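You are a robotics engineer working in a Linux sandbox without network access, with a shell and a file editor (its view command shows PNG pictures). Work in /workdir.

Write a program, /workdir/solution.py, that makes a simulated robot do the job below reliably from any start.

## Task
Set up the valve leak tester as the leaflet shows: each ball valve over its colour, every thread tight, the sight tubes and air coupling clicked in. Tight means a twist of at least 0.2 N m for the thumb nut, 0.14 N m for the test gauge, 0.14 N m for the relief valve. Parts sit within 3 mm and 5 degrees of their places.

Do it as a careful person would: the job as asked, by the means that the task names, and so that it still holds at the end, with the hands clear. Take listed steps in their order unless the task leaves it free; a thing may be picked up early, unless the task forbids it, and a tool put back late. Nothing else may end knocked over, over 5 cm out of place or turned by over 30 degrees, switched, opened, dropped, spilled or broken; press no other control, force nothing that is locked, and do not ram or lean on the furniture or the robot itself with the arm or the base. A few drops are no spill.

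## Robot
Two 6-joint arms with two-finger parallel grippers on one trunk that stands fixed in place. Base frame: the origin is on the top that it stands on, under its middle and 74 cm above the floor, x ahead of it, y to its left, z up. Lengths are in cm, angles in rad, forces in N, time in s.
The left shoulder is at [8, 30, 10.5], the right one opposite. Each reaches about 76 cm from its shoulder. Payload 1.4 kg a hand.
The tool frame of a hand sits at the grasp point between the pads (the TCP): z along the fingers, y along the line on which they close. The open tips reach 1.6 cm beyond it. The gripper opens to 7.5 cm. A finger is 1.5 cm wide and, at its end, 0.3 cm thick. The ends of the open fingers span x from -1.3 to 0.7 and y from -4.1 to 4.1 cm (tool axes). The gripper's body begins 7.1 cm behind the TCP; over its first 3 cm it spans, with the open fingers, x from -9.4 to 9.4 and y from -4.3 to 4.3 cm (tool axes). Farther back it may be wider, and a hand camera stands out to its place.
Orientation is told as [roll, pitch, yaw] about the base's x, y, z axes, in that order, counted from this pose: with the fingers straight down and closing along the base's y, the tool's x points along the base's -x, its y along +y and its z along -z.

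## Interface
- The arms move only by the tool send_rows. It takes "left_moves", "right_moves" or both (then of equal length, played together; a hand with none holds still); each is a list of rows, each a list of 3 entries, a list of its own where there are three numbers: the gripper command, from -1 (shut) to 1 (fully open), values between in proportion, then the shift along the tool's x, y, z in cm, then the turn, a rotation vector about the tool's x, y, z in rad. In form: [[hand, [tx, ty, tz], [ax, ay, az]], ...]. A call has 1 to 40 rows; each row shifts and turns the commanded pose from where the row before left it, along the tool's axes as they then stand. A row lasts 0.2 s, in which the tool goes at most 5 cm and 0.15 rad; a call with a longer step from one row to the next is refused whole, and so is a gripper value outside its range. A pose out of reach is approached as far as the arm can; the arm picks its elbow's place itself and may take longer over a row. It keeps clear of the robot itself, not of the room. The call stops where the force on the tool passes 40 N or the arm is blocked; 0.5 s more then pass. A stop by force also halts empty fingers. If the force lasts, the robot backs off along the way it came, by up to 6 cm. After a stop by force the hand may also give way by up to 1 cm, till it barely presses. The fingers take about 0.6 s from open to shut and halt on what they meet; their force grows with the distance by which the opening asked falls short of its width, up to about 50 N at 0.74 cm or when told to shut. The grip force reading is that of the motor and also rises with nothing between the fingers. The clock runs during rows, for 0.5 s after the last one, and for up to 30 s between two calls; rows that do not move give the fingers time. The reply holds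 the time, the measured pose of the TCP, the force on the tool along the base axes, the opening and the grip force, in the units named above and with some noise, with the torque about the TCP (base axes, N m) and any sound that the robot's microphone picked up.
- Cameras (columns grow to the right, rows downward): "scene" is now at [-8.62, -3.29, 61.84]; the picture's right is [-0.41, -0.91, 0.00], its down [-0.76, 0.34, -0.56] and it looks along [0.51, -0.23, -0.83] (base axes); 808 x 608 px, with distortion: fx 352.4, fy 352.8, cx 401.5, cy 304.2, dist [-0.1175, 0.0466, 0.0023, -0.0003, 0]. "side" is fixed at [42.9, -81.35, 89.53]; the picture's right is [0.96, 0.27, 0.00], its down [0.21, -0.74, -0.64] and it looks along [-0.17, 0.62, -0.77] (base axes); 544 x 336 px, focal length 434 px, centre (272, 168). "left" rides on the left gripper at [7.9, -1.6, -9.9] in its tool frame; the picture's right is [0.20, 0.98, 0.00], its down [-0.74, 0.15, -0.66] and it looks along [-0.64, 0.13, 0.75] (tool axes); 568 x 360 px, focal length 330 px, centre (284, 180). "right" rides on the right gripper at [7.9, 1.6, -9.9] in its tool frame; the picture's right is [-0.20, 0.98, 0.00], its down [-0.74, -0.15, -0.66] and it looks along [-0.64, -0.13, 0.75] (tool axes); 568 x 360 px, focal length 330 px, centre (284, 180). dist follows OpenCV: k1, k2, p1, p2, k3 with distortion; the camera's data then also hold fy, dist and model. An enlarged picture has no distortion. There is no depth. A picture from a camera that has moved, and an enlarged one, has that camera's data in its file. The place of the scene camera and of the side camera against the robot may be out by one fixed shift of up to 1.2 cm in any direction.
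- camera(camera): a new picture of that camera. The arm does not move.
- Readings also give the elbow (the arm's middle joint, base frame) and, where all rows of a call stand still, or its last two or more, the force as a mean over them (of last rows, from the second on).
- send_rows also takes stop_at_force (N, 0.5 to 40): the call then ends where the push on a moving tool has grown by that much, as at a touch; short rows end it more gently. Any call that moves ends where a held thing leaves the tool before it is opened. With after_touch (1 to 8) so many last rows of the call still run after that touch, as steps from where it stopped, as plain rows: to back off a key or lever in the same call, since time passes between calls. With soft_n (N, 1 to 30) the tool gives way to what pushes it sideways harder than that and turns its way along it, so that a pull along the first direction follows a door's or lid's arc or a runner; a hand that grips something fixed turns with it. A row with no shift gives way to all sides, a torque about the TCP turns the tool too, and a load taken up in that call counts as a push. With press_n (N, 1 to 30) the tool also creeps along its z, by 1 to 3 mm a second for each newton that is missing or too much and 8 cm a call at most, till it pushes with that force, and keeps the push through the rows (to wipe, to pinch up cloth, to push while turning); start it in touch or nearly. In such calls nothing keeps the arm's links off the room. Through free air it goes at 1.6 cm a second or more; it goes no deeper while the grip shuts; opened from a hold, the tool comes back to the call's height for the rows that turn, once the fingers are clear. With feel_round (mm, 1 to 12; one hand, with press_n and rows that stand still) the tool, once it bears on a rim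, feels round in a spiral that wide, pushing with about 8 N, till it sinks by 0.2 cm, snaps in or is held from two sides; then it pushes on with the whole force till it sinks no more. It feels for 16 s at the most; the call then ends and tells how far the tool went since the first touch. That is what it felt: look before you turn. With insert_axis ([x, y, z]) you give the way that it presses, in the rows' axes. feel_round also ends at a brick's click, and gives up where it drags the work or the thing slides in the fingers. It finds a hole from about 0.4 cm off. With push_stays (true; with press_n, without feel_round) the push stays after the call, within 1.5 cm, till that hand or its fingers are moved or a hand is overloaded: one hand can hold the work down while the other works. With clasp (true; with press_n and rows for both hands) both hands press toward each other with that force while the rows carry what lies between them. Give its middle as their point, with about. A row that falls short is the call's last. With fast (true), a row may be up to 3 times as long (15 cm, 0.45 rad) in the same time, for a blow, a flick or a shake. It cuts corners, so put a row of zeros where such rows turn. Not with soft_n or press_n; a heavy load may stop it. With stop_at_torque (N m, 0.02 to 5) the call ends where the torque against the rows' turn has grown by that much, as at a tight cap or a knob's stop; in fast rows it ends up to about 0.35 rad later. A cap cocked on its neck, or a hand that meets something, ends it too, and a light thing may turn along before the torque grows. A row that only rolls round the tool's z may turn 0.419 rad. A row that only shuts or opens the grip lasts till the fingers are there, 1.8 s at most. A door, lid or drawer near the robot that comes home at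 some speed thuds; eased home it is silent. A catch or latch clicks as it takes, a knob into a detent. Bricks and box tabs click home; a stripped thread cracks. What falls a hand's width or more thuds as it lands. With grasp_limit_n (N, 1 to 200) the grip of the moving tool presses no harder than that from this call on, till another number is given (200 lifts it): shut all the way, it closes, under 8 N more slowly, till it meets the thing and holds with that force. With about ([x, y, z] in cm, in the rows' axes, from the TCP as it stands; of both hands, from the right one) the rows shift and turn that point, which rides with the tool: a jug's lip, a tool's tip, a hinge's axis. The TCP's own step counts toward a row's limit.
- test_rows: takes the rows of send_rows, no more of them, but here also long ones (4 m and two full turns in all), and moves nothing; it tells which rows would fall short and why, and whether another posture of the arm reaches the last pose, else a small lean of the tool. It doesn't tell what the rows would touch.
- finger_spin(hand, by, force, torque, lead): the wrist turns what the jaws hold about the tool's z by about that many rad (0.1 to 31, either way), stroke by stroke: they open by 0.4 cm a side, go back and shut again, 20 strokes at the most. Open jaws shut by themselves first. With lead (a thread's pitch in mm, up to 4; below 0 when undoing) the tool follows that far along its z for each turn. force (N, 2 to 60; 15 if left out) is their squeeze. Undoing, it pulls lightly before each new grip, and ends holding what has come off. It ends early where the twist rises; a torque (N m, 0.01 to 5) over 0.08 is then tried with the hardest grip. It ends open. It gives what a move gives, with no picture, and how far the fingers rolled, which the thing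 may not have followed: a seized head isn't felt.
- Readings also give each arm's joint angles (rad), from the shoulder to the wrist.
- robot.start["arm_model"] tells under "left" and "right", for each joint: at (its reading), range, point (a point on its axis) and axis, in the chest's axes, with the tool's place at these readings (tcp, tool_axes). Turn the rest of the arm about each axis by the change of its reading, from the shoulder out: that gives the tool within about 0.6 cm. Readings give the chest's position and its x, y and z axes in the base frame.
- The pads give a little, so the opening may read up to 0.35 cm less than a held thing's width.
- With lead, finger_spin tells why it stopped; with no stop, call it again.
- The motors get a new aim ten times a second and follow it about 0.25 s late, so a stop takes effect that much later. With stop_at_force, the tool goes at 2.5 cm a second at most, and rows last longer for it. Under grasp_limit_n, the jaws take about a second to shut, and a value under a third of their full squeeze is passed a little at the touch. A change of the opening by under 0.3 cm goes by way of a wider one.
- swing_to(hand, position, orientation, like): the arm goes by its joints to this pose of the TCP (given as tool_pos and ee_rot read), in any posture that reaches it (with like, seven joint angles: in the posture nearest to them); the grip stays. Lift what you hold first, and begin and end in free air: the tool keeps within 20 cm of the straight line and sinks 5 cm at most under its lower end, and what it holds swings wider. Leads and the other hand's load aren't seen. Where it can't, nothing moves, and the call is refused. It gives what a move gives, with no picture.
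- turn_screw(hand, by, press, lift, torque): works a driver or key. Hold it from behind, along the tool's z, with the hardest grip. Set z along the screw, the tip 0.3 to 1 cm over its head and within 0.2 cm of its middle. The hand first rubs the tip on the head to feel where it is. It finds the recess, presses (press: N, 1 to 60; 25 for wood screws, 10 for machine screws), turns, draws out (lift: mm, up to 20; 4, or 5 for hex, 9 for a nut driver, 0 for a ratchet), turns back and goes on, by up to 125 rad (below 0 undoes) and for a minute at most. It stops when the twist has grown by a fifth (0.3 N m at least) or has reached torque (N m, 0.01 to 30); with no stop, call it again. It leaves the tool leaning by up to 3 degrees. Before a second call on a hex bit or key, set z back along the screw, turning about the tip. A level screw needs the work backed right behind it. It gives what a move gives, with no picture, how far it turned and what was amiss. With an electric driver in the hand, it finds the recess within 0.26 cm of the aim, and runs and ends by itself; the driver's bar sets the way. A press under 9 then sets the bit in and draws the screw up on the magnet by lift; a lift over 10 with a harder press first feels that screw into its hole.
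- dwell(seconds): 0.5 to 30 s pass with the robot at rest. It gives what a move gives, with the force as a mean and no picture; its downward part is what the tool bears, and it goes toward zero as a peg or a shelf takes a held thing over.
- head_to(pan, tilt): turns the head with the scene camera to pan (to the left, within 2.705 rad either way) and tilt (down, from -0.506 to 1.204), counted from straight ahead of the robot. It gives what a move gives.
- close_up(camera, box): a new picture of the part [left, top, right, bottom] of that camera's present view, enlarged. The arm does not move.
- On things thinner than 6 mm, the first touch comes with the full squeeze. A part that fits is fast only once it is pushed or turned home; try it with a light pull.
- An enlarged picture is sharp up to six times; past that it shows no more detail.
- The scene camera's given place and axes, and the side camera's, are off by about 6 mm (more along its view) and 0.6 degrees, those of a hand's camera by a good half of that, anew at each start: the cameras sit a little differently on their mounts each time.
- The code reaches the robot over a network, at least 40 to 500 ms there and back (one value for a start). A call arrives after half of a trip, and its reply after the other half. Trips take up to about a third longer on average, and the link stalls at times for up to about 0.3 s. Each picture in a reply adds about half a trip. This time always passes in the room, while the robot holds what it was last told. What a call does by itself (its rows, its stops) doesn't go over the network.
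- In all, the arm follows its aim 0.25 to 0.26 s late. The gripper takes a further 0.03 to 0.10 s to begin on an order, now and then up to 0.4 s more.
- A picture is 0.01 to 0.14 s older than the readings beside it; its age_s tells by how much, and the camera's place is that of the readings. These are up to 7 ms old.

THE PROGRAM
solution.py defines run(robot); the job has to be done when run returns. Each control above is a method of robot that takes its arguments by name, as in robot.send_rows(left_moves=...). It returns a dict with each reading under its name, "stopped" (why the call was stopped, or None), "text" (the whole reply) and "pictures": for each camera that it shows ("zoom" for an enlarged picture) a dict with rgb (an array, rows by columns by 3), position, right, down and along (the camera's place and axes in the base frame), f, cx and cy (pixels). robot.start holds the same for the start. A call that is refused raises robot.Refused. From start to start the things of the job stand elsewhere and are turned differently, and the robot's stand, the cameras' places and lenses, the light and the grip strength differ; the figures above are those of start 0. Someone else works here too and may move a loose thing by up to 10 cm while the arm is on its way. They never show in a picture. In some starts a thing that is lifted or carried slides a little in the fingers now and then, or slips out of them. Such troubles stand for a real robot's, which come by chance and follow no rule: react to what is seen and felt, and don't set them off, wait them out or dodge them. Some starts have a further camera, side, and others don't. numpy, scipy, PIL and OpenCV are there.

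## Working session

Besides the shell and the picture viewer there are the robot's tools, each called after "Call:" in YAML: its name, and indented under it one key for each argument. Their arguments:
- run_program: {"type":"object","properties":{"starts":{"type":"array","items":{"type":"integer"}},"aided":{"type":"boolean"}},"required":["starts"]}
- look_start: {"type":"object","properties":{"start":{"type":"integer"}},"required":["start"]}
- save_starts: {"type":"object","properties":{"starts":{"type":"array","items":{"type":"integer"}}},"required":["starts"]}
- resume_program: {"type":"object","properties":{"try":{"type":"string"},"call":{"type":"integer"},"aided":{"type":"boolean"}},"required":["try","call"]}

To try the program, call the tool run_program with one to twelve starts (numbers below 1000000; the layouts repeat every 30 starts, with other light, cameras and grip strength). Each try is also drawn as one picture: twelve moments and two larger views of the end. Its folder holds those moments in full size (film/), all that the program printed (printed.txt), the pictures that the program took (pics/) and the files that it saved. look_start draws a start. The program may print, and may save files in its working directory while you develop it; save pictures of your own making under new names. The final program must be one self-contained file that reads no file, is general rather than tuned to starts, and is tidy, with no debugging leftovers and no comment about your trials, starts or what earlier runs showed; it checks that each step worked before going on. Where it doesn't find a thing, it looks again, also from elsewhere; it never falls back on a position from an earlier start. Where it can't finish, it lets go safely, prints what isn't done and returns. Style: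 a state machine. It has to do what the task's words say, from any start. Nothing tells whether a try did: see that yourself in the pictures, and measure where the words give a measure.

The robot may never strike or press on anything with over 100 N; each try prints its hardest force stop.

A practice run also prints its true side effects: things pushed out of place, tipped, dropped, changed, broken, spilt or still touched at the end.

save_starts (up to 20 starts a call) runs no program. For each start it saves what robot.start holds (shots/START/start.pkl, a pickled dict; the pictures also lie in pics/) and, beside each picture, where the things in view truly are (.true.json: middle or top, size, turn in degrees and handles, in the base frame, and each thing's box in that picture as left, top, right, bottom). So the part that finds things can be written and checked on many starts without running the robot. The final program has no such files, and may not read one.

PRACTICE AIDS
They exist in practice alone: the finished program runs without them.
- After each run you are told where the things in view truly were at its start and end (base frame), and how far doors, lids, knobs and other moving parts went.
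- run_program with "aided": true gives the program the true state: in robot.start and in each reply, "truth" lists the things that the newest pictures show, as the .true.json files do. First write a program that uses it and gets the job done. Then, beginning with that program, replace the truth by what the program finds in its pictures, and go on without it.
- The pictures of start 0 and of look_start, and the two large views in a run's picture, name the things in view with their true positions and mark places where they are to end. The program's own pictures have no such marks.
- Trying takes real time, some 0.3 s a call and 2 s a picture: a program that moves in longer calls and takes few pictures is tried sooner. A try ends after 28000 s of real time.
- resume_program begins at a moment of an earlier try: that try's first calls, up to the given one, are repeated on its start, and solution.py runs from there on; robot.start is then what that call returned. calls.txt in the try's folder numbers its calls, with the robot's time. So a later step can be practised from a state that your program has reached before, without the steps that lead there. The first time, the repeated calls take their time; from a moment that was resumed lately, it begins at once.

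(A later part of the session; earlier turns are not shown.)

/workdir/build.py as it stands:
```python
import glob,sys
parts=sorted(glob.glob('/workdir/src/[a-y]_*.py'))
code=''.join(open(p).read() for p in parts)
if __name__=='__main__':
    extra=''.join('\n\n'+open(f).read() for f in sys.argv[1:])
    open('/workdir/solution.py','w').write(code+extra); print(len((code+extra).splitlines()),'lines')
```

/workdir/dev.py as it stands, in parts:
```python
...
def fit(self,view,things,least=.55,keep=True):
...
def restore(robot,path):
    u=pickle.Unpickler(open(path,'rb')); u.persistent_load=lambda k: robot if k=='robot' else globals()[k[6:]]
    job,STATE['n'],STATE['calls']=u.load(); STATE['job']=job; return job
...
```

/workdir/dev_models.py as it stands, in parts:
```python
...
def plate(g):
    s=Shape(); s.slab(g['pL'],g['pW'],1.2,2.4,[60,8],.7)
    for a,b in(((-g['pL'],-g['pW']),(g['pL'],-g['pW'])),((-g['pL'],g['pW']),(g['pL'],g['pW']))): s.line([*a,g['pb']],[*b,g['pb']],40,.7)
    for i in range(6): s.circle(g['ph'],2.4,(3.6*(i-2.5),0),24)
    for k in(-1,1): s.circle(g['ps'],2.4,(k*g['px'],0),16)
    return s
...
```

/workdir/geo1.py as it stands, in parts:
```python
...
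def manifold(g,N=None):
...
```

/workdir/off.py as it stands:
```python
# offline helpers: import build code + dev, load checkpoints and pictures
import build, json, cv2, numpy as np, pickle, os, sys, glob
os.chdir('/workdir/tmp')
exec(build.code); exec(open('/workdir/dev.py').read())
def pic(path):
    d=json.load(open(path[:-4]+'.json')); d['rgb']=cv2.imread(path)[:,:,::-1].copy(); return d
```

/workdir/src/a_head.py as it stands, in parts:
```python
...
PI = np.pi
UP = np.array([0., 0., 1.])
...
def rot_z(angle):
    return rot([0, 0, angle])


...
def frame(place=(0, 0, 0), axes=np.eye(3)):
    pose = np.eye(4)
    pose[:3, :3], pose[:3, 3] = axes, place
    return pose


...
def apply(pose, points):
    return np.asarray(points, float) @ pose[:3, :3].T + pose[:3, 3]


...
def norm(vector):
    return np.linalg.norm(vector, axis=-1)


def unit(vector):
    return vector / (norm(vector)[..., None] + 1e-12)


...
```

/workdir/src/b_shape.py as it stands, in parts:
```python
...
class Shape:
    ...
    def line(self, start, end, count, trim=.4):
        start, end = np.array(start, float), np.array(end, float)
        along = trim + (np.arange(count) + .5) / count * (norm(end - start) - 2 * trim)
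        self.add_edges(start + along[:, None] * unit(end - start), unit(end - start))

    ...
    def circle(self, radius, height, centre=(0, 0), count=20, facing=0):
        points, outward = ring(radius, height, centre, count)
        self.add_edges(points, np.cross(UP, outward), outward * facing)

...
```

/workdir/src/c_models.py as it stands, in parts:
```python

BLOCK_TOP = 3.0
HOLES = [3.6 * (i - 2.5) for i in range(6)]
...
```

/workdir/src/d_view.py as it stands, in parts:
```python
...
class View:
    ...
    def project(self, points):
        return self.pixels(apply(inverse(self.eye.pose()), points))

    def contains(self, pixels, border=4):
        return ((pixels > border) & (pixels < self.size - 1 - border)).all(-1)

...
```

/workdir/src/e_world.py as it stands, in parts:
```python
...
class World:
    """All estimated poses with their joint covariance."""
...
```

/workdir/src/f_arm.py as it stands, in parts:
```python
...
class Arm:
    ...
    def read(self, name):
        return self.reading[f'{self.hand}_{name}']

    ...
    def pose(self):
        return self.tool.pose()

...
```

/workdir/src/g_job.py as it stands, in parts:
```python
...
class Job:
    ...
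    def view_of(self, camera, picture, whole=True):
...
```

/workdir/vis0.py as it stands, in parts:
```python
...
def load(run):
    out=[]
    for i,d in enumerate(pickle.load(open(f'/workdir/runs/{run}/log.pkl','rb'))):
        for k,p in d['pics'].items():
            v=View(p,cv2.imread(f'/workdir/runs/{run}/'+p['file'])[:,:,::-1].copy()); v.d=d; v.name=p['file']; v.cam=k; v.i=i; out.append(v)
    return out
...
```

```bash
cd /workdir/runs/010_start1; sed 's/left joints allow.*//' log.txt | cut -c1-200 | sed -n 1,135p
```

```text
[0 0] search 0 manifold [(0.82, [25.8, 33.6]), (0.81, [31.8, 33.6]), (0.77, [23.4, 14.4]), (0.77, [25.8, 30.0])] 0.0s
[1 0] search 1 manifold [(0.82, [26.0, 33.5]), (0.8, [32.0, 33.9]), (0.78, [24.4, 18.3]), (0.78, [25.6, 31.1])] 0.2s
[2 0] fit 2 manifold 1 0.570 rate [  0.1   1.  432. ] moved [0. 0. 0.] 0.7s
[2 0] fit 2 manifold 1 0.000 rate [  0.08   0.78 458.  ] moved [0. 0. 0.] 0.6s
[2 0] fit 2 manifold 1 0.000 rate [  0.1   1.  432. ] moved [0. 0. 0.] 0.6s
[3 0] fit 3 manifold 1 0.000 rate [  0.11   0.97 459.  ] moved [0. 0. 0.] 0.7s
[3 0] fit 3 manifold 1 0.560 rate [  0.14   0.56 433.  ] moved [0. 0. 0.] 0.5s
[3 0] fit 3 manifold 1 0.000 rate [  0.14   0.56 433.  ] moved [0. 0. 0.] 0.5s
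[4 0] fit 4 manifold 1 0.000 rate [  0.18   0.74 434.  ] moved [0. 0. 0.] 0.6s
[4 0] fit 4 manifold 1 0.000 rate [  0.11   0.5  459.  ] moved [0. 0. 0.] 0.6s
[4 0] fit 4 manifold 1 0.000 rate [  0.18   0.74 434.  ] moved [0. 0. 0.] 0.6s
[5 0] fit 5 manifold 1 0.580 rate [  0.09   0.86 434.  ] moved [0. 0. 0.] 0.5s
[5 0] fit 5 manifold 1 0.000 rate [  0.05   0.64 459.  ] moved [0. 0. 0.] 0.5s
[5 0] fit 5 manifold 1 0.000 rate [  0.09   0.86 434.  ] moved [0. 0. 0.] 0.5s
[5 0] search 1 plate [(0.67, [42.4, 27.9]), (0.67, [62.4, 5.9]), (0.65, [42.0, 31.1]), (0.64, [42.8, 24.7])] 0.1s
[6 0] fit 6 plate 1 0.000 rate [  0.21   0.78 292.  ] moved [0. 0. 0.] 0.6s
[7 0] fit 7 plate 1 0.000 rate [  0.07   0.83 292.  ] moved [0. 0. 0.] 0.6s
[8 0] fit 8 plate 1 0.650 rate [  0.65   0.78 292.  ] moved [-0.59  4.08  0.03] 0.6s
[8 0] search 1 valve tray [(0.77, [19.6, 55.5]), (0.51, [6.8, 27.5]), (0.49, [8.0, 29.9]), (0.41, [57.2, 65.5])] 0.7s
[9 0] fit 9 valve tray 7 0.880 rate [  0.88   1.   443.  ] moved [ 0.25  0.33 -0.09] 0.9s
[9 0] search 1 tube tray [(0.74, [24.8, 4.3]), (0.49, [21.2, 3.5]), (0.46, [22.4, 6.3]), (0.46, [24.0, 1.9])] 0.6s
[10 0] fit 10 tube tray 7 0.900 rate [  0.9    0.96 638.  ] moved [-0.04  0.01  0.16] 1.2s
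[10 0] search 1 fitting tray [(0.87, [40.0, 0.7]), (0.5, [34.4, 3.1]), (0.47, [34.0, 5.5]), (0.46, [31.2, 2.3])] 0.2s
[11 0] fit 11 fitting tray 4 0.820 rate [  0.82   0.95 279.  ] moved [ 0.32  0.2  -0.03] 0.7s
[11 0] search 1 nut [(0.98, [29.2, 55.2]), (0.74, [39.4, 5.4]), (0.43, [41.8, 6.0])] 0.0s
[12 0] fit 12 nut 1 0.910 rate [ 0.91  1.   58.  ] moved [ 0.28  0.42 -0.02] 0.1s
[12 0] search 1 nut [(0.98, [29.2, 55.2]), (0.74, [39.4, 5.4]), (0.42, [41.8, 5.7])] 0.0s
[13 0] search 13 manifold [(0.54, [57.2, 27.9]), (0.54, [50.4, 37.9]), (0.52, [51.2, 27.9]), (0.51, [57.2, 38.7])] 0.2s
[13 0] search 13 nut [] 0.0s
[14 0]   swing_to   t 19.200 F [-0.1, 0.2, -0.7] M [0.0, -0.01, 0.02] o 7.500 0.000
[15 19]   send_rows 14  t 22.700 F [2.5, 1.0, 1.6] M [0.03, 0.05, 0.03] o 7.500 0.000 
[15 23]    miss [-0.28 -0.12 -0.08] deg [-0.1  0.5 -0.3] lag [ 4 -8  7  8 -1 -2] at [14.1 50.2 14.9]
[16 23] search 14 manifold [(0.95, [26.0, 31.5]), (0.88, [32.4, 31.5]), (0.85, [26.0, 27.9]), (0.81, [32.4, 28.3])] 0.1s
[17 23] fit 15 manifold 1 0.770 rate [  0.12   1.   432.  ] moved [0. 0. 0.] 0.5s
[17 23] fit 15 manifold 1 0.000 rate [  0.11   0.67 458.  ] moved [0. 0. 0.] 0.5s
[17 23] fit 15 manifold 1 0.770 rate [  0.77   1.   434.  ] moved [-0.39 -0.41 -0.07] 0.5s
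[17 23] search 14 nut [(0.93, [41.2, 52.8]), (0.75, [39.4, 5.4]), (0.43, [41.8, 6.0])] 0.0s
[18 23] fit 16 nut 1 0.910 rate [ 0.91  1.   58.  ] moved [ 0.22  0.09 -0.01] 0.1s
[18 23] vs truth valve[-0.7, 1.8, 0.0] valve[-0.7, 1.9, 0.0] valve[-0.6, 1.8, 0.0] valve[-0.7, 1.8, 0.0]
[19 23]   send_rows 14  t 28.900 F [1.3, 1.0, 0.5] M [0.01, 0.0, 0.0] o 7.500 0.100 
[19 29]    miss [ 0.02 -0.17 -0.12] deg [-0.7 -0.3 -0.2] lag [-7 -4  4 -1  6 -4] at [24.6 31.1 13.9]
[20 29] fit 17 finger 2 0.840 rate [  0.84   1.   255.  ] moved [ 0.48 -0.02  0.04] 0.2s
[20 29] fit 17 manifold 1 0.830 rate [  0.83   1.   406.  ] moved [ 0.31  3.22 -0.48] 0.6s
[20 29] fit 17 plate 1 0.910 rate [  0.91   0.94 198.  ] moved [-0.   -0.08  0.13] 0.1s
[21 29]   send_rows 17  t 34.200 F [0.3, 0.1, 0.4] M [-0.01, 0.01, -0.03] o 4.500 0.100 
[21 34]    miss [-0.12  0.17 -0.24] deg [-0.   0.3  0.2] lag [-2  6  2 -4  4 11] at [27.6 37.2  9.8]
[22 34] fit 18 finger 2 0.890 rate [  0.89   1.   257.  ] moved [-0.01  0.   -0.01] 0.1s
[22 34] fit 18 manifold 1 0.890 rate [  0.89   1.   191.  ] moved [ 0.99  0.55 -0.12] 0.1s
[22 34] fit 18 plate 1 0.890 rate [  0.89   1.   103.  ] moved [-0.    0.02 -0.05] 0.0s
[23 34]   send_rows 29  t 41.200 F [-0.1, -0.6, 0.8] M [-0.04, -0.02, 0.04] o 2.000 0.100 
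[23 41]    miss [-0.05 -0.23  0.05] deg [-0.6  0.   0.1] lag [-5 -5  6  4  6 -9] at [27.5 24.9 10.1]
[24 41] fit 19 finger 2 0.840 rate [  0.84   1.   241.  ] moved [ 0.02 -0.   -0.01] 0.1s
[24 41] fit 19 manifold 1 0.850 rate [  0.85   1.   158.  ] moved [-0.37 -0.09 -0.09] 0.0s
[24 41] fit 19 plate 1 0.880 rate [ 0.88  1.   88.  ] moved [-0.01 -0.1   0.04] 0.0s
[25 41]   send_rows 17  t 45.700 F [-1.8, -0.8, -0.9] M [-0.01, 0.01, -0.04] o 3.000 0.000 
[25 46]    miss [ 0.02 -0.14  0.03] deg [-0.2  0.  -0.2] lag [  6   8 -11  -8   7   9] at [27.1 31.   9. ]
[26 46] fit 20 finger 2 0.850 rate [  0.85   1.   257.  ] moved [-0.    0.01 -0.  ] 0.1s
[26 46] fit 20 manifold 1 0.830 rate [  0.83   1.   349.  ] moved [ 0.01  0.03 -0.02] 0.0s
[26 46] fit 20 plate 1 0.890 rate [  0.89   0.98 167.  ] moved [-0.01 -0.02 -0.  ] 0.0s
[26 46] vs truth plate[0.0, -1.3, 0.0] valve[0.7, -0.7, 0.0] valve[0.7, -0.5, 0.0] valve[0.9, -0.7, 0.0] valve[0.8, -0.5, 0.0] valve[1.0, -0.6, 0.0] valve[0.9, -0.4, 0.0] tube[-0.8, -0.9, 0.0] tube[-0
[26 46] checkpoint cal
[26 46] grip 0 0.000 0.000
[27 46]   send_rows 14  t 49.700 F [0.1, -0.5, 0.9] M [-0.02, 0.02, -0.04] o 2.700 0.000 
[27 50]    miss [-0.04  0.12 -0.02] deg [ 0.3 -0.1  0.2] lag [ 3 15  3 -1  3  8] at [23.3 54.   6.6]
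[28 50] fit 21 finger 2 0.890 rate [  0.89   1.   257.  ] moved [-0.01  0.01 -0.  ] 0.1s
[28 50] fit 21 valve tray 7 0.920 rate [  0.92   0.93 356.  ] moved [-0.08  0.24  0.42] 0.2s
[29 50]   send_rows 6  t 52.100 F [0.0, 0.1, 1.3] M [-0.04, 0.0, 0.02] o 2.700 0.000 
[29 52]    miss [-0.09  0.12  0.05] deg [-0.   0.1 -0.2] lag [ 1  9 10 -9  6 -1] at [23.2 54.1  4.7]
[30 52] fit 22 finger 2 0.880 rate [  0.88   1.   257.  ] moved [-0.01  0.01  0.  ] 0.1s
[30 52] fit 22 valve tray 7 0.920 rate [  0.92   0.93 331.  ] moved [0.04 0.07 0.02] 0.2s
[31 52]   send_rows 3  t 54.000 F [-0.5, 1.5, 1.8] M [-0.03, 0.0, -0.04] o 2.700 0.100 
[31 54]    miss [-0.07 -0.03 -0.12] deg [-0.2  0.1  0.2] lag [-8  8  6 -5  7  8] at [23.3 54.1  4.5]
[32 54]   send_rows 3  t 55.200 F [-0.2, 0.2, -1.8] M [0.01, -0.06, 0.0] o 2.700 0.000 
[32 55]    miss [-0.04  0.04  0.05] deg [-0.1 -0.  -0.2] lag [ -8 -12 -10   6   7  -3] at [23.3 54.1  4.7]
[33 55]   send_rows 1 {'grasp_limit_n': 25} t 56.900 F [0.0, 0.6, -0.4] M [-0.01, 0.02, 0.03] o 1.180 23.700 
[34 57]   send_rows 5  t 58.500 F [0.0, -0.1, -0.9] M [0.01, -0.03, 0.03] o 1.180 23.400 
[34 58]    miss [ 0.01 -0.06 -0.02] deg [-0.2  0.2 -0.1] lag [ -3 -14 -11   6   6   0] at [23.4 54.1  7.4]
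[35 58] fit 23 finger 2 0.880 rate [  0.88   1.   205.  ] moved [-0.01  0.    0.  ] 0.1s
[35 58] fit 23 valve 1 0.880 rate [ 0.88  0.93 47.  ] moved [0.04 0.05 0.05] 0.0s
[35 58] fit 23 manifold 1 0.750 rate [ 0.75  1.   45.  ] moved [ 0.    0.21 -0.09] 0.0s
[35 58] held [ 0.067 -0.003  2.592] [-0.009 -0.001 -1.   ]
[36 58]   send_rows 13  t 62.200 F [-0.6, 0.0, 1.6] M [0.02, 0.06, -0.03] o 1.180 23.700 
[36 62]    miss [-0.09  0.1   0.07] deg [ 0.4 -0.  -0.1] lag [ -7  13   4  -6 -10  10] at [25.8 42.2  8.3]
[37 62] fit 24 finger 2 0.880 rate [  0.88   1.   204.  ] moved [-0.  0.  0.] 0.1s
[37 62] fit 24 valve 1 0.840 rate [ 0.84  0.94 47.  ] moved [ 0.02  0.02 -0.01] 0.0s
[37 62] fit 24 manifold 1 0.850 rate [  0.85   1.   172.  ] moved [ 0.09  0.05 -0.08] 0.0s
[38 62]   send_rows 4  t 64.100 F [-0.3, 0.5, 1.5] M [0.03, 0.05, -0.03] o 1.180 23.200 
[38 64]    miss [-0.11  0.07 -0.03] deg [0.1 0.3 0.2] lag [  2   7   5  -8 -10   7] at [25.8 42.2  7.5]
[39 64] fit 25 finger 2 0.880 rate [  0.88   1.   204.  ] moved [-0.01  0.01  0.  ] 0.1s
[39 64] fit 25 valve 1 0.840 rate [ 0.84  0.95 47.  ] moved [0.01 0.01 0.01] 0.0s
[39 64] fit 25 manifold 1 0.840 rate [  0.84   0.96 168.  ] moved [-0.06  0.16 -0.06] 0.0s
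[39 64] vs truth plate[-0.1, -1.3, 0.0] valve[0.1, -0.8, 0.1] valve[0.5, -0.4, 0.0] valve[0.8, -0.5, 0.0] valve[0.7, -0.4, 0.0] valve[0.9, -0.4, 0.0] valve[0.8, -0.3, 0.0] tube[-0.9, -0.9, 0.0] tube[-
[41 64]   send_rows 3  t 66.000 F [-2.1, -1.9, -0.8] M [0.03, -0.03, 0.04] o 1.180 23.300 
[41 66]    miss [-0.14  0.12  0.07] deg [ 0.1 -0.   0.1] lag [ -1  12 -13   5   5  -3] at [25.7 42.3  7.5]
[42 66]   send_rows 3  t 67.200 F [-2.3, -1.1, -0.4] M [0.01, 0.02, -0.01] o 1.180 22.800 
[42 67]    miss [0.13 0.01 0.01] deg [-0.  -0.1  0.1] lag [-5  6 -9 -7 -6  7] at [26.  42.2  7.5]
[43 67]   send_rows 3  t 68.500 F [-0.3, -0.7, -1.1] M [-0.03, 0.04, 0.03] o 1.180 23.800 
[43 68]    miss [-0.16  0.07  0.08] deg [ 0.1 -0.  -0. ] lag [ 1 -4  2 -1  4 -3] at [25.7 42.3  7.6]
[43 68] off [-0.157  0.078  2.027]
[43 68] checkpoint hover0
[44 68]   send_rows 4  t 69.900 F [-0.5, 2.0, 1.8] M [-0.05, 0.03, -0.02] o 1.180 23.400 
[44 70]    miss [ 0.08 -0.03  0.08] deg [ 0.  -0.1 -0. ] lag [-4 11  7 -9 -6  7] at [25.9 42.2  6.8]
[44 70] off [ 0.084 -0.026  1.277]
[45 70]   send_rows 4  t 71.400 F [0.6, -0.2, 2.2] M [0.02, 0.05, -0.01] o 1.180 23.100 
[45 71]    miss [ 0.01  0.15 -0.02] deg [ 0.   0.  -0.1] lag [ 1  6  9 -7  6 -2] at [25.8 42.3  6. ]
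[45 71] off [0.012 0.15  0.482]
[46 71]   send_rows 4  t 72.800 F [-0.2, 2.4, 3.4] M [-0.09, 0.09, 0.0] o 1.180 23.100 
[46 73]    miss [0.1  0.01 0.13] deg [ 0.2 -0.  -0.1] lag [ -1   8  13 -12  -4   7] at [25.9 42.2  5.6]
[46 73] off [0.102 0.016 0.03 ]
[47 73] fit 27 finger 2 0.880 rate [  0.88   1.   204.  ] moved [-0.01  0.01  0.  ] 0.1s
[47 73] fit 27 valve 1 0.870 rate [ 0.87  0.98 48.  ] moved [-0. -0.  0.] 0.0s
[47 73] fit 27 manifold 1 0.810 rate [  0.81   1.   142.  ] moved [ 0.05  0.06 -0.06] 0.0s
[47 73] vs truth plate[-0.1, -1.3, 0.0] valve[0.1, -0.9, 0.1] valve[0.5, -0.4, 0.0] valve[0.8, -0.5, 0.0] valve[0.7, -0.4, 0.0] valve[0.9, -0.4, 0.0] valve[0.8, -0.3, 0.0] tube[-0.9, -0.8, 0.0] tube[-
[47 73] off [ 0.052 -0.021  0.073] {'name': 'ball valve', 'centre': [25.7, 43.0, 2.8], 'size': [2.7, 2.7, 3.4], 'yaw': 174.0, 'tilt': 2, 'foot_top_z': [1.1, 4.6]}
[48 73]   send_rows 1  t 74.300 F [-1.4, 1.3, 0.7] M [0.02, 0.02, -0.06] o 2.660 0.100 
[49 74]   send_rows 5  t 75.900 F [-0.2, -0.3, -1.5] M [0.03, -0.06, 0.0] o 2.660 0.000 
[49 76]    miss [ 0.05  0.04 -0.03] deg [ 0.1 -0.2  0. ] lag [  1  -7 -15  10  -3   0] at [25.8 42.1  7.9]
[50 76] fit 28 manifold 2 0.820 rate [  0.82   1.   229.  ] moved [-0.02  0.   -0.01] 0.1s
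[50 76] placed [-8.994  0.035  0.038] {'name': 'ball valve', 'centre': [25.7, 43.0, 2.8], 'size': [2.7, 2.7, 3.4], 'yaw': 174.0, 'tilt': 0, 'foot_top_z': [1.1, 4.5]}
[50 76] grip 0 -0.698 0.000
[51 76]   send_rows 11  t 79.300 F [0.0, -0.9, 1.1] M [-0.03, -0.04, -0.01] o 2.660 0.100 
[51 79]    miss [-0.18  0.12 -0.04] deg [ 0.2  0.2 -0.1] lag [ 1 11  6 -8  3 -3] at [18.5 53.2  6.6]
[52 79] fit 29 finger 2 0.880 rate [  0.88   1.   257.  ] moved [-0.    0.01  0.  ] 0.1s
[52 79] fit 29 valve tray 6 0.900 rate [  0.9    0.95 310.  ] moved [-0.09  0.06  0.22] 0.2s
[53 79]   send_rows 6  t 81.700 F [0.8, 0.9, 0.9] M [-0.01, 0.04, 0.0] o 2.660 0.000 
[53 82]    miss [ 0.01 -0.06  0.07] deg [ 0.1 -0.2  0.2] lag [-4 15  4 -7 -5  4] at [18.7 53.   4.7]
[54 82] fit 30 finger 2 0.870 rate [  0.87   1.   257.  ] moved [-0.    0.01  0.  ] 0.1s
[54 82] fit 30 valve tray 6 0.910 rate [  0.91   0.97 287.  ] moved [ 0.06 -0.01  0.01] 0.1s
[55 82]   send_rows 1 {'grasp_limit_n': 25} t 83.800 F [-1.7, -1.6, 0.9] M [0.03, -0.01, -0.02] o 1.180 22.900 
[56 84]   send_rows 5  t 85.500 F [-0.5, 0.3, -2.0] M [0.05, 0.02, -0.01] o 1.180 23.500 
[56 86]    miss [ 0.07 -0.04  0.07] deg [ 0.1 -0.1 -0. ] lag [ -2  -8 -14   9  -2   2] at [18.7 52.9  7.1]
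[57 86] fit 31 finger 2 0.850 rate [  0.85   1.   205.  ] moved [-0.  0.  0.] 0.1s
[57 86] fit 31 valve 1 0.800 rate [ 0.8  1.  45. ] moved [-0.02 -0.01 -0.  ] 0.0s
[57 86] fit 31 manifold 2 0.820 rate [  0.82   1.   118.  ] moved [ 0.09  0.09 -0.04] 0.1s
[57 86] held [-0.099 -0.002  2.171] [-0.001  0.001 -1.   ]
```

```bash
cd /workdir; sed -i 's/^BLOCK_TOP = 3.0/BLOCK_TOP = 2.8/' src/c_models.py; cat > t4.py <<'E'
exec(open('/workdir/off.py').read())
World.fit=_fit
ims=[]
for R in ('/workdir/runs/010_start1/','/workdir/runs/010_start6/'):
    job=restore(None,glob.glob(R+'ck_*_cal.pkl')[0]); n=0
    for zf in sorted(glob.glob(R+'pics/*.png'))[4:40]:
        p=pic(zf)
        if 'scene' in zf or 'side' in zf: continue
        sc=p['position'][2]>50
        if not sc and 'zoom' in zf: continue
        z=job.view_of('scene' if sc else job.arm.hand,p,False)
        if not z.contains(z.project(apply(job.manifold.pose(),[[-9,-2.8,-1],[9,-2.8,-1]]))).all(): continue
        q=job.world.fit(z,[job.manifold],.7)
        if not q: continue
        X,Z=np.meshgrid(np.arange(-16,16,.02),np.arange(.4,-3.2,-.02)); px=z.project(apply(job.manifold.pose(),np.dstack([X,X*0-2.82,Z]))).astype(np.float32)
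        im=cv2.remap(z.rgb[:,:,::-1].copy(),px[...,0],px[...,1],cv2.INTER_CUBIC)
        for x in HOLES: cv2.line(im,(int((x+16)/.02),0),(int((x+16)/.02),25),(0,255,255))
        for zz in (0,-1,-2): cv2.line(im,(0,int((.4-zz)/.02)),(120,int((.4-zz)/.02)),(0,255,255))
        ims.append(im); print(zf,q); n+=1
        if n==3: break
cv2.imwrite('m.jpg',np.vstack(ims))
E
python3 t4.py
```

```text
/workdir/runs/010_start1/pics/020_zoom.png 0.7780758353801197
/workdir/runs/010_start1/pics/024_left.png 0.8028018221023667
/workdir/runs/010_start6/pics/002_zoom.png 0.8254461886220197
/workdir/runs/010_start6/pics/003_zoom.png 0.837165523795881
```

View /workdir/tmp/m.jpg

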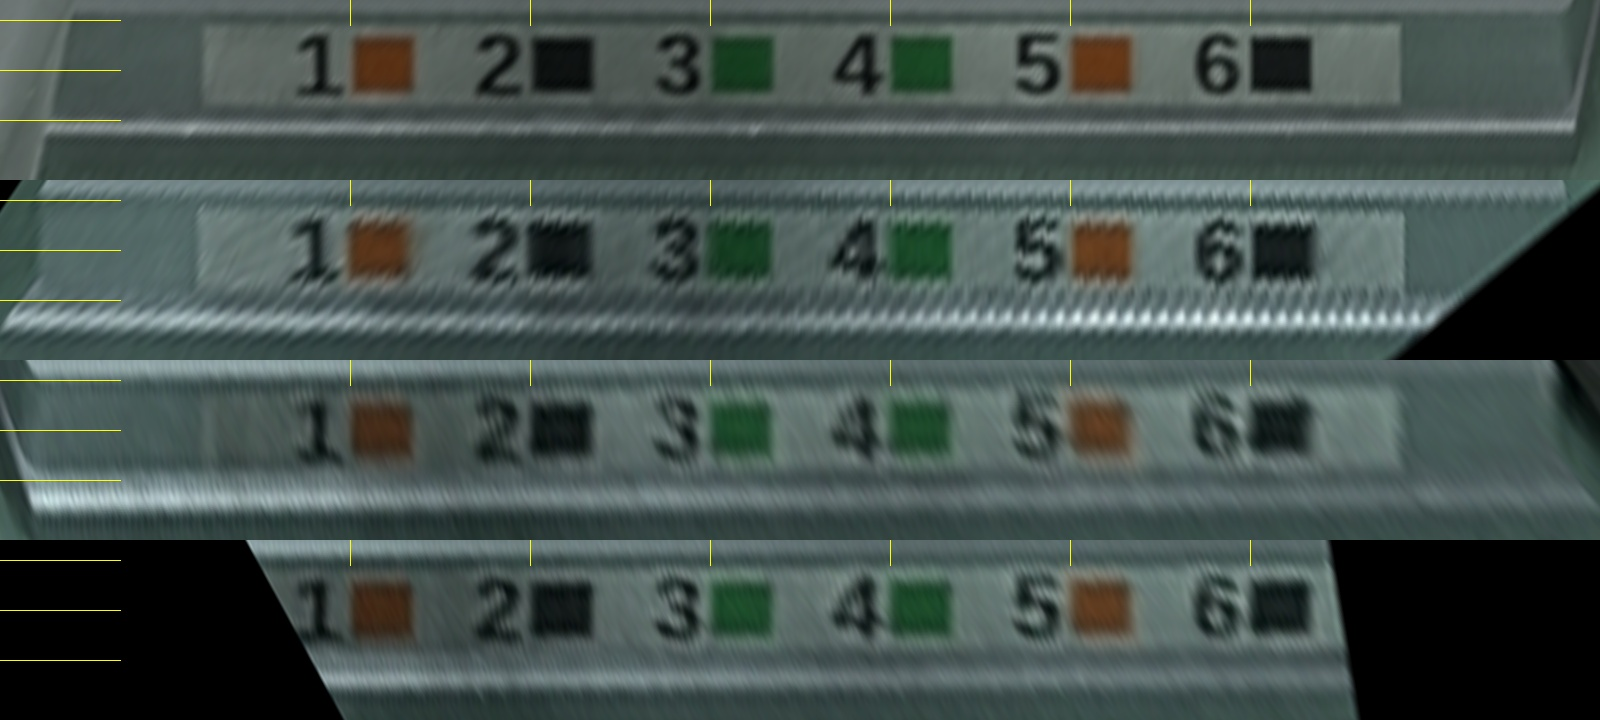

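```bash
cd /workdir; cat > t5.py <<'E'
exec(open('/workdir/off.py').read())
R='/workdir/runs/010_start6/'
job=restore(None,glob.glob(R+'ck_*_cal.pkl')[0])
fs=sorted(glob.glob(R+'pics/*scene.png')); print(fs)
v=job.view_of('scene',pic('/workdir/runs/009_start6/pics/003_scene.png'))
im=cv2.resize(v.rgb[:,:,::-1],None,fx=2,fy=2,interpolation=cv2.INTER_CUBIC)
P=job.plate.pose()
if P[:3,1]@(P[:3,3]-[6,-30,0])<0: P=P@frame(axes=rot_z(PI))
P[2,3]=0
def dot(p,c): cv2.circle(im,tuple(np.round(v.project(apply(P,p))*2).astype(int)),2,c,-1)
for x in range(-20,50,5):
    for y in range(0,25,5): dot([x,y,0],(0,255,255) if x and y else (0,0,255))
cv2.imwrite('m.jpg',im[:800,:1000])
pickle.dump((P,v.eye.pose(),v.focal,v.centre),open('lf.pkl','wb'))
E
python3 t5.py
```

```text
['/workdir/runs/010_start6/pics/000_scene.png', '/workdir/runs/010_start6/pics/001_scene.png', '/workdir/runs/010_start6/pics/013_scene.png']
```

View /workdir/tmp/m.jpg

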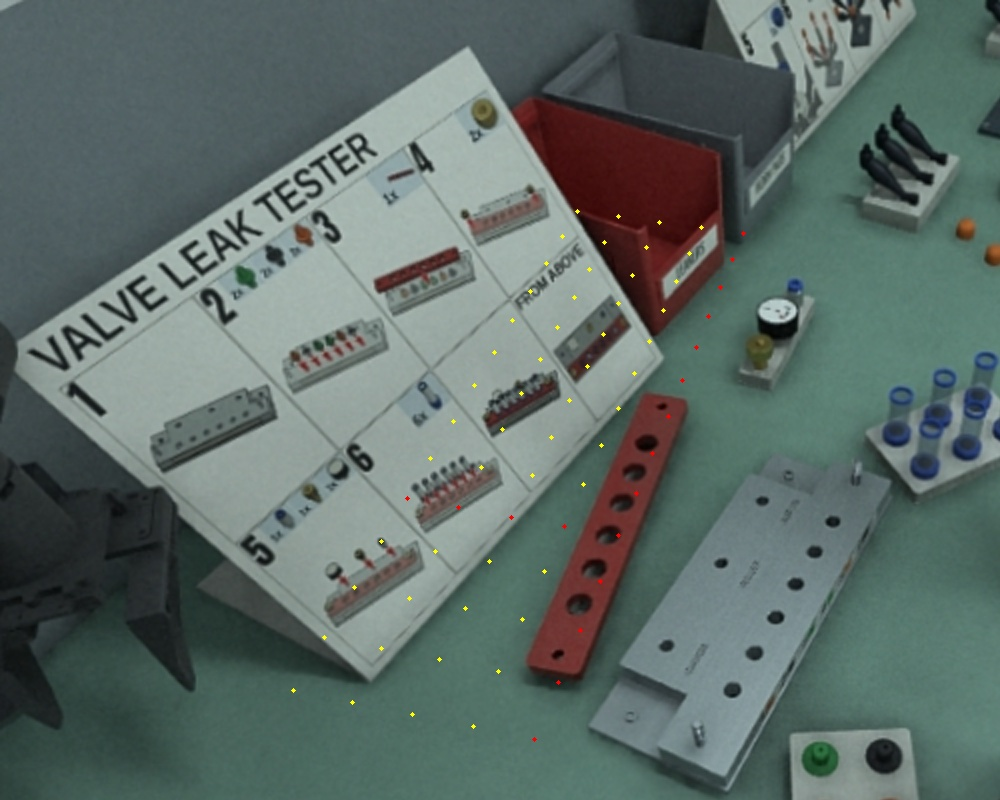

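```bash
cd /workdir; cat > t5.py <<'E'
exec(open('/workdir/off.py').read())
P,C,f,c=pickle.load(open('lf.pkl','rb'))
def ray(u,v): return C[:3,:3]@np.r_[(np.array([u,v])/2-c)/f,1]
def on(u,v,n,p): r=ray(u,v); return C[:3,3]+r*((p-C[:3,3])@n)/(r@n)
a,b=on(370,682,UP,UP*.3),on(663,357,UP,UP*.3); e=unit(b-a); n=np.cross(UP,e); print(a,b,norm(b-a))
for q,p in (((467,46),b),((198,585),a)):
    t=on(*q,e,p) if q[0]>400 else on(*q,UP,UP*0); print((t-p)@n,t[2])
b0,b1=on(657,335,UP,UP*0),on(724,262,UP,UP*0); e=unit(b1-b0); n=np.cross(UP,e); print(norm(b1-b0))
for q in ((655,262),(648,226),(720,150),(533,100)):
    p=b0 if q[0] in (655,648) else b1; t=on(*q,e,p); print(q,(t-p)@n,t[2])
E
python3 t5.py
```

```text
[34.445 18.043  0.3  ] [ 63.317 -12.964   0.3  ] 42.36744907288081
14.979274566291105 26.46665161417765
19.519272298759166 7.105427357601002e-15
13.788209459126593
(655, 262) -1.1821563590015784 9.094209486687156
(648, 226) -1.0081174626171543 12.824004073290332
(720, 150) -0.569525692685638 12.94174392103136
(533, 100) 22.526117467105088 12.261038078658402
```

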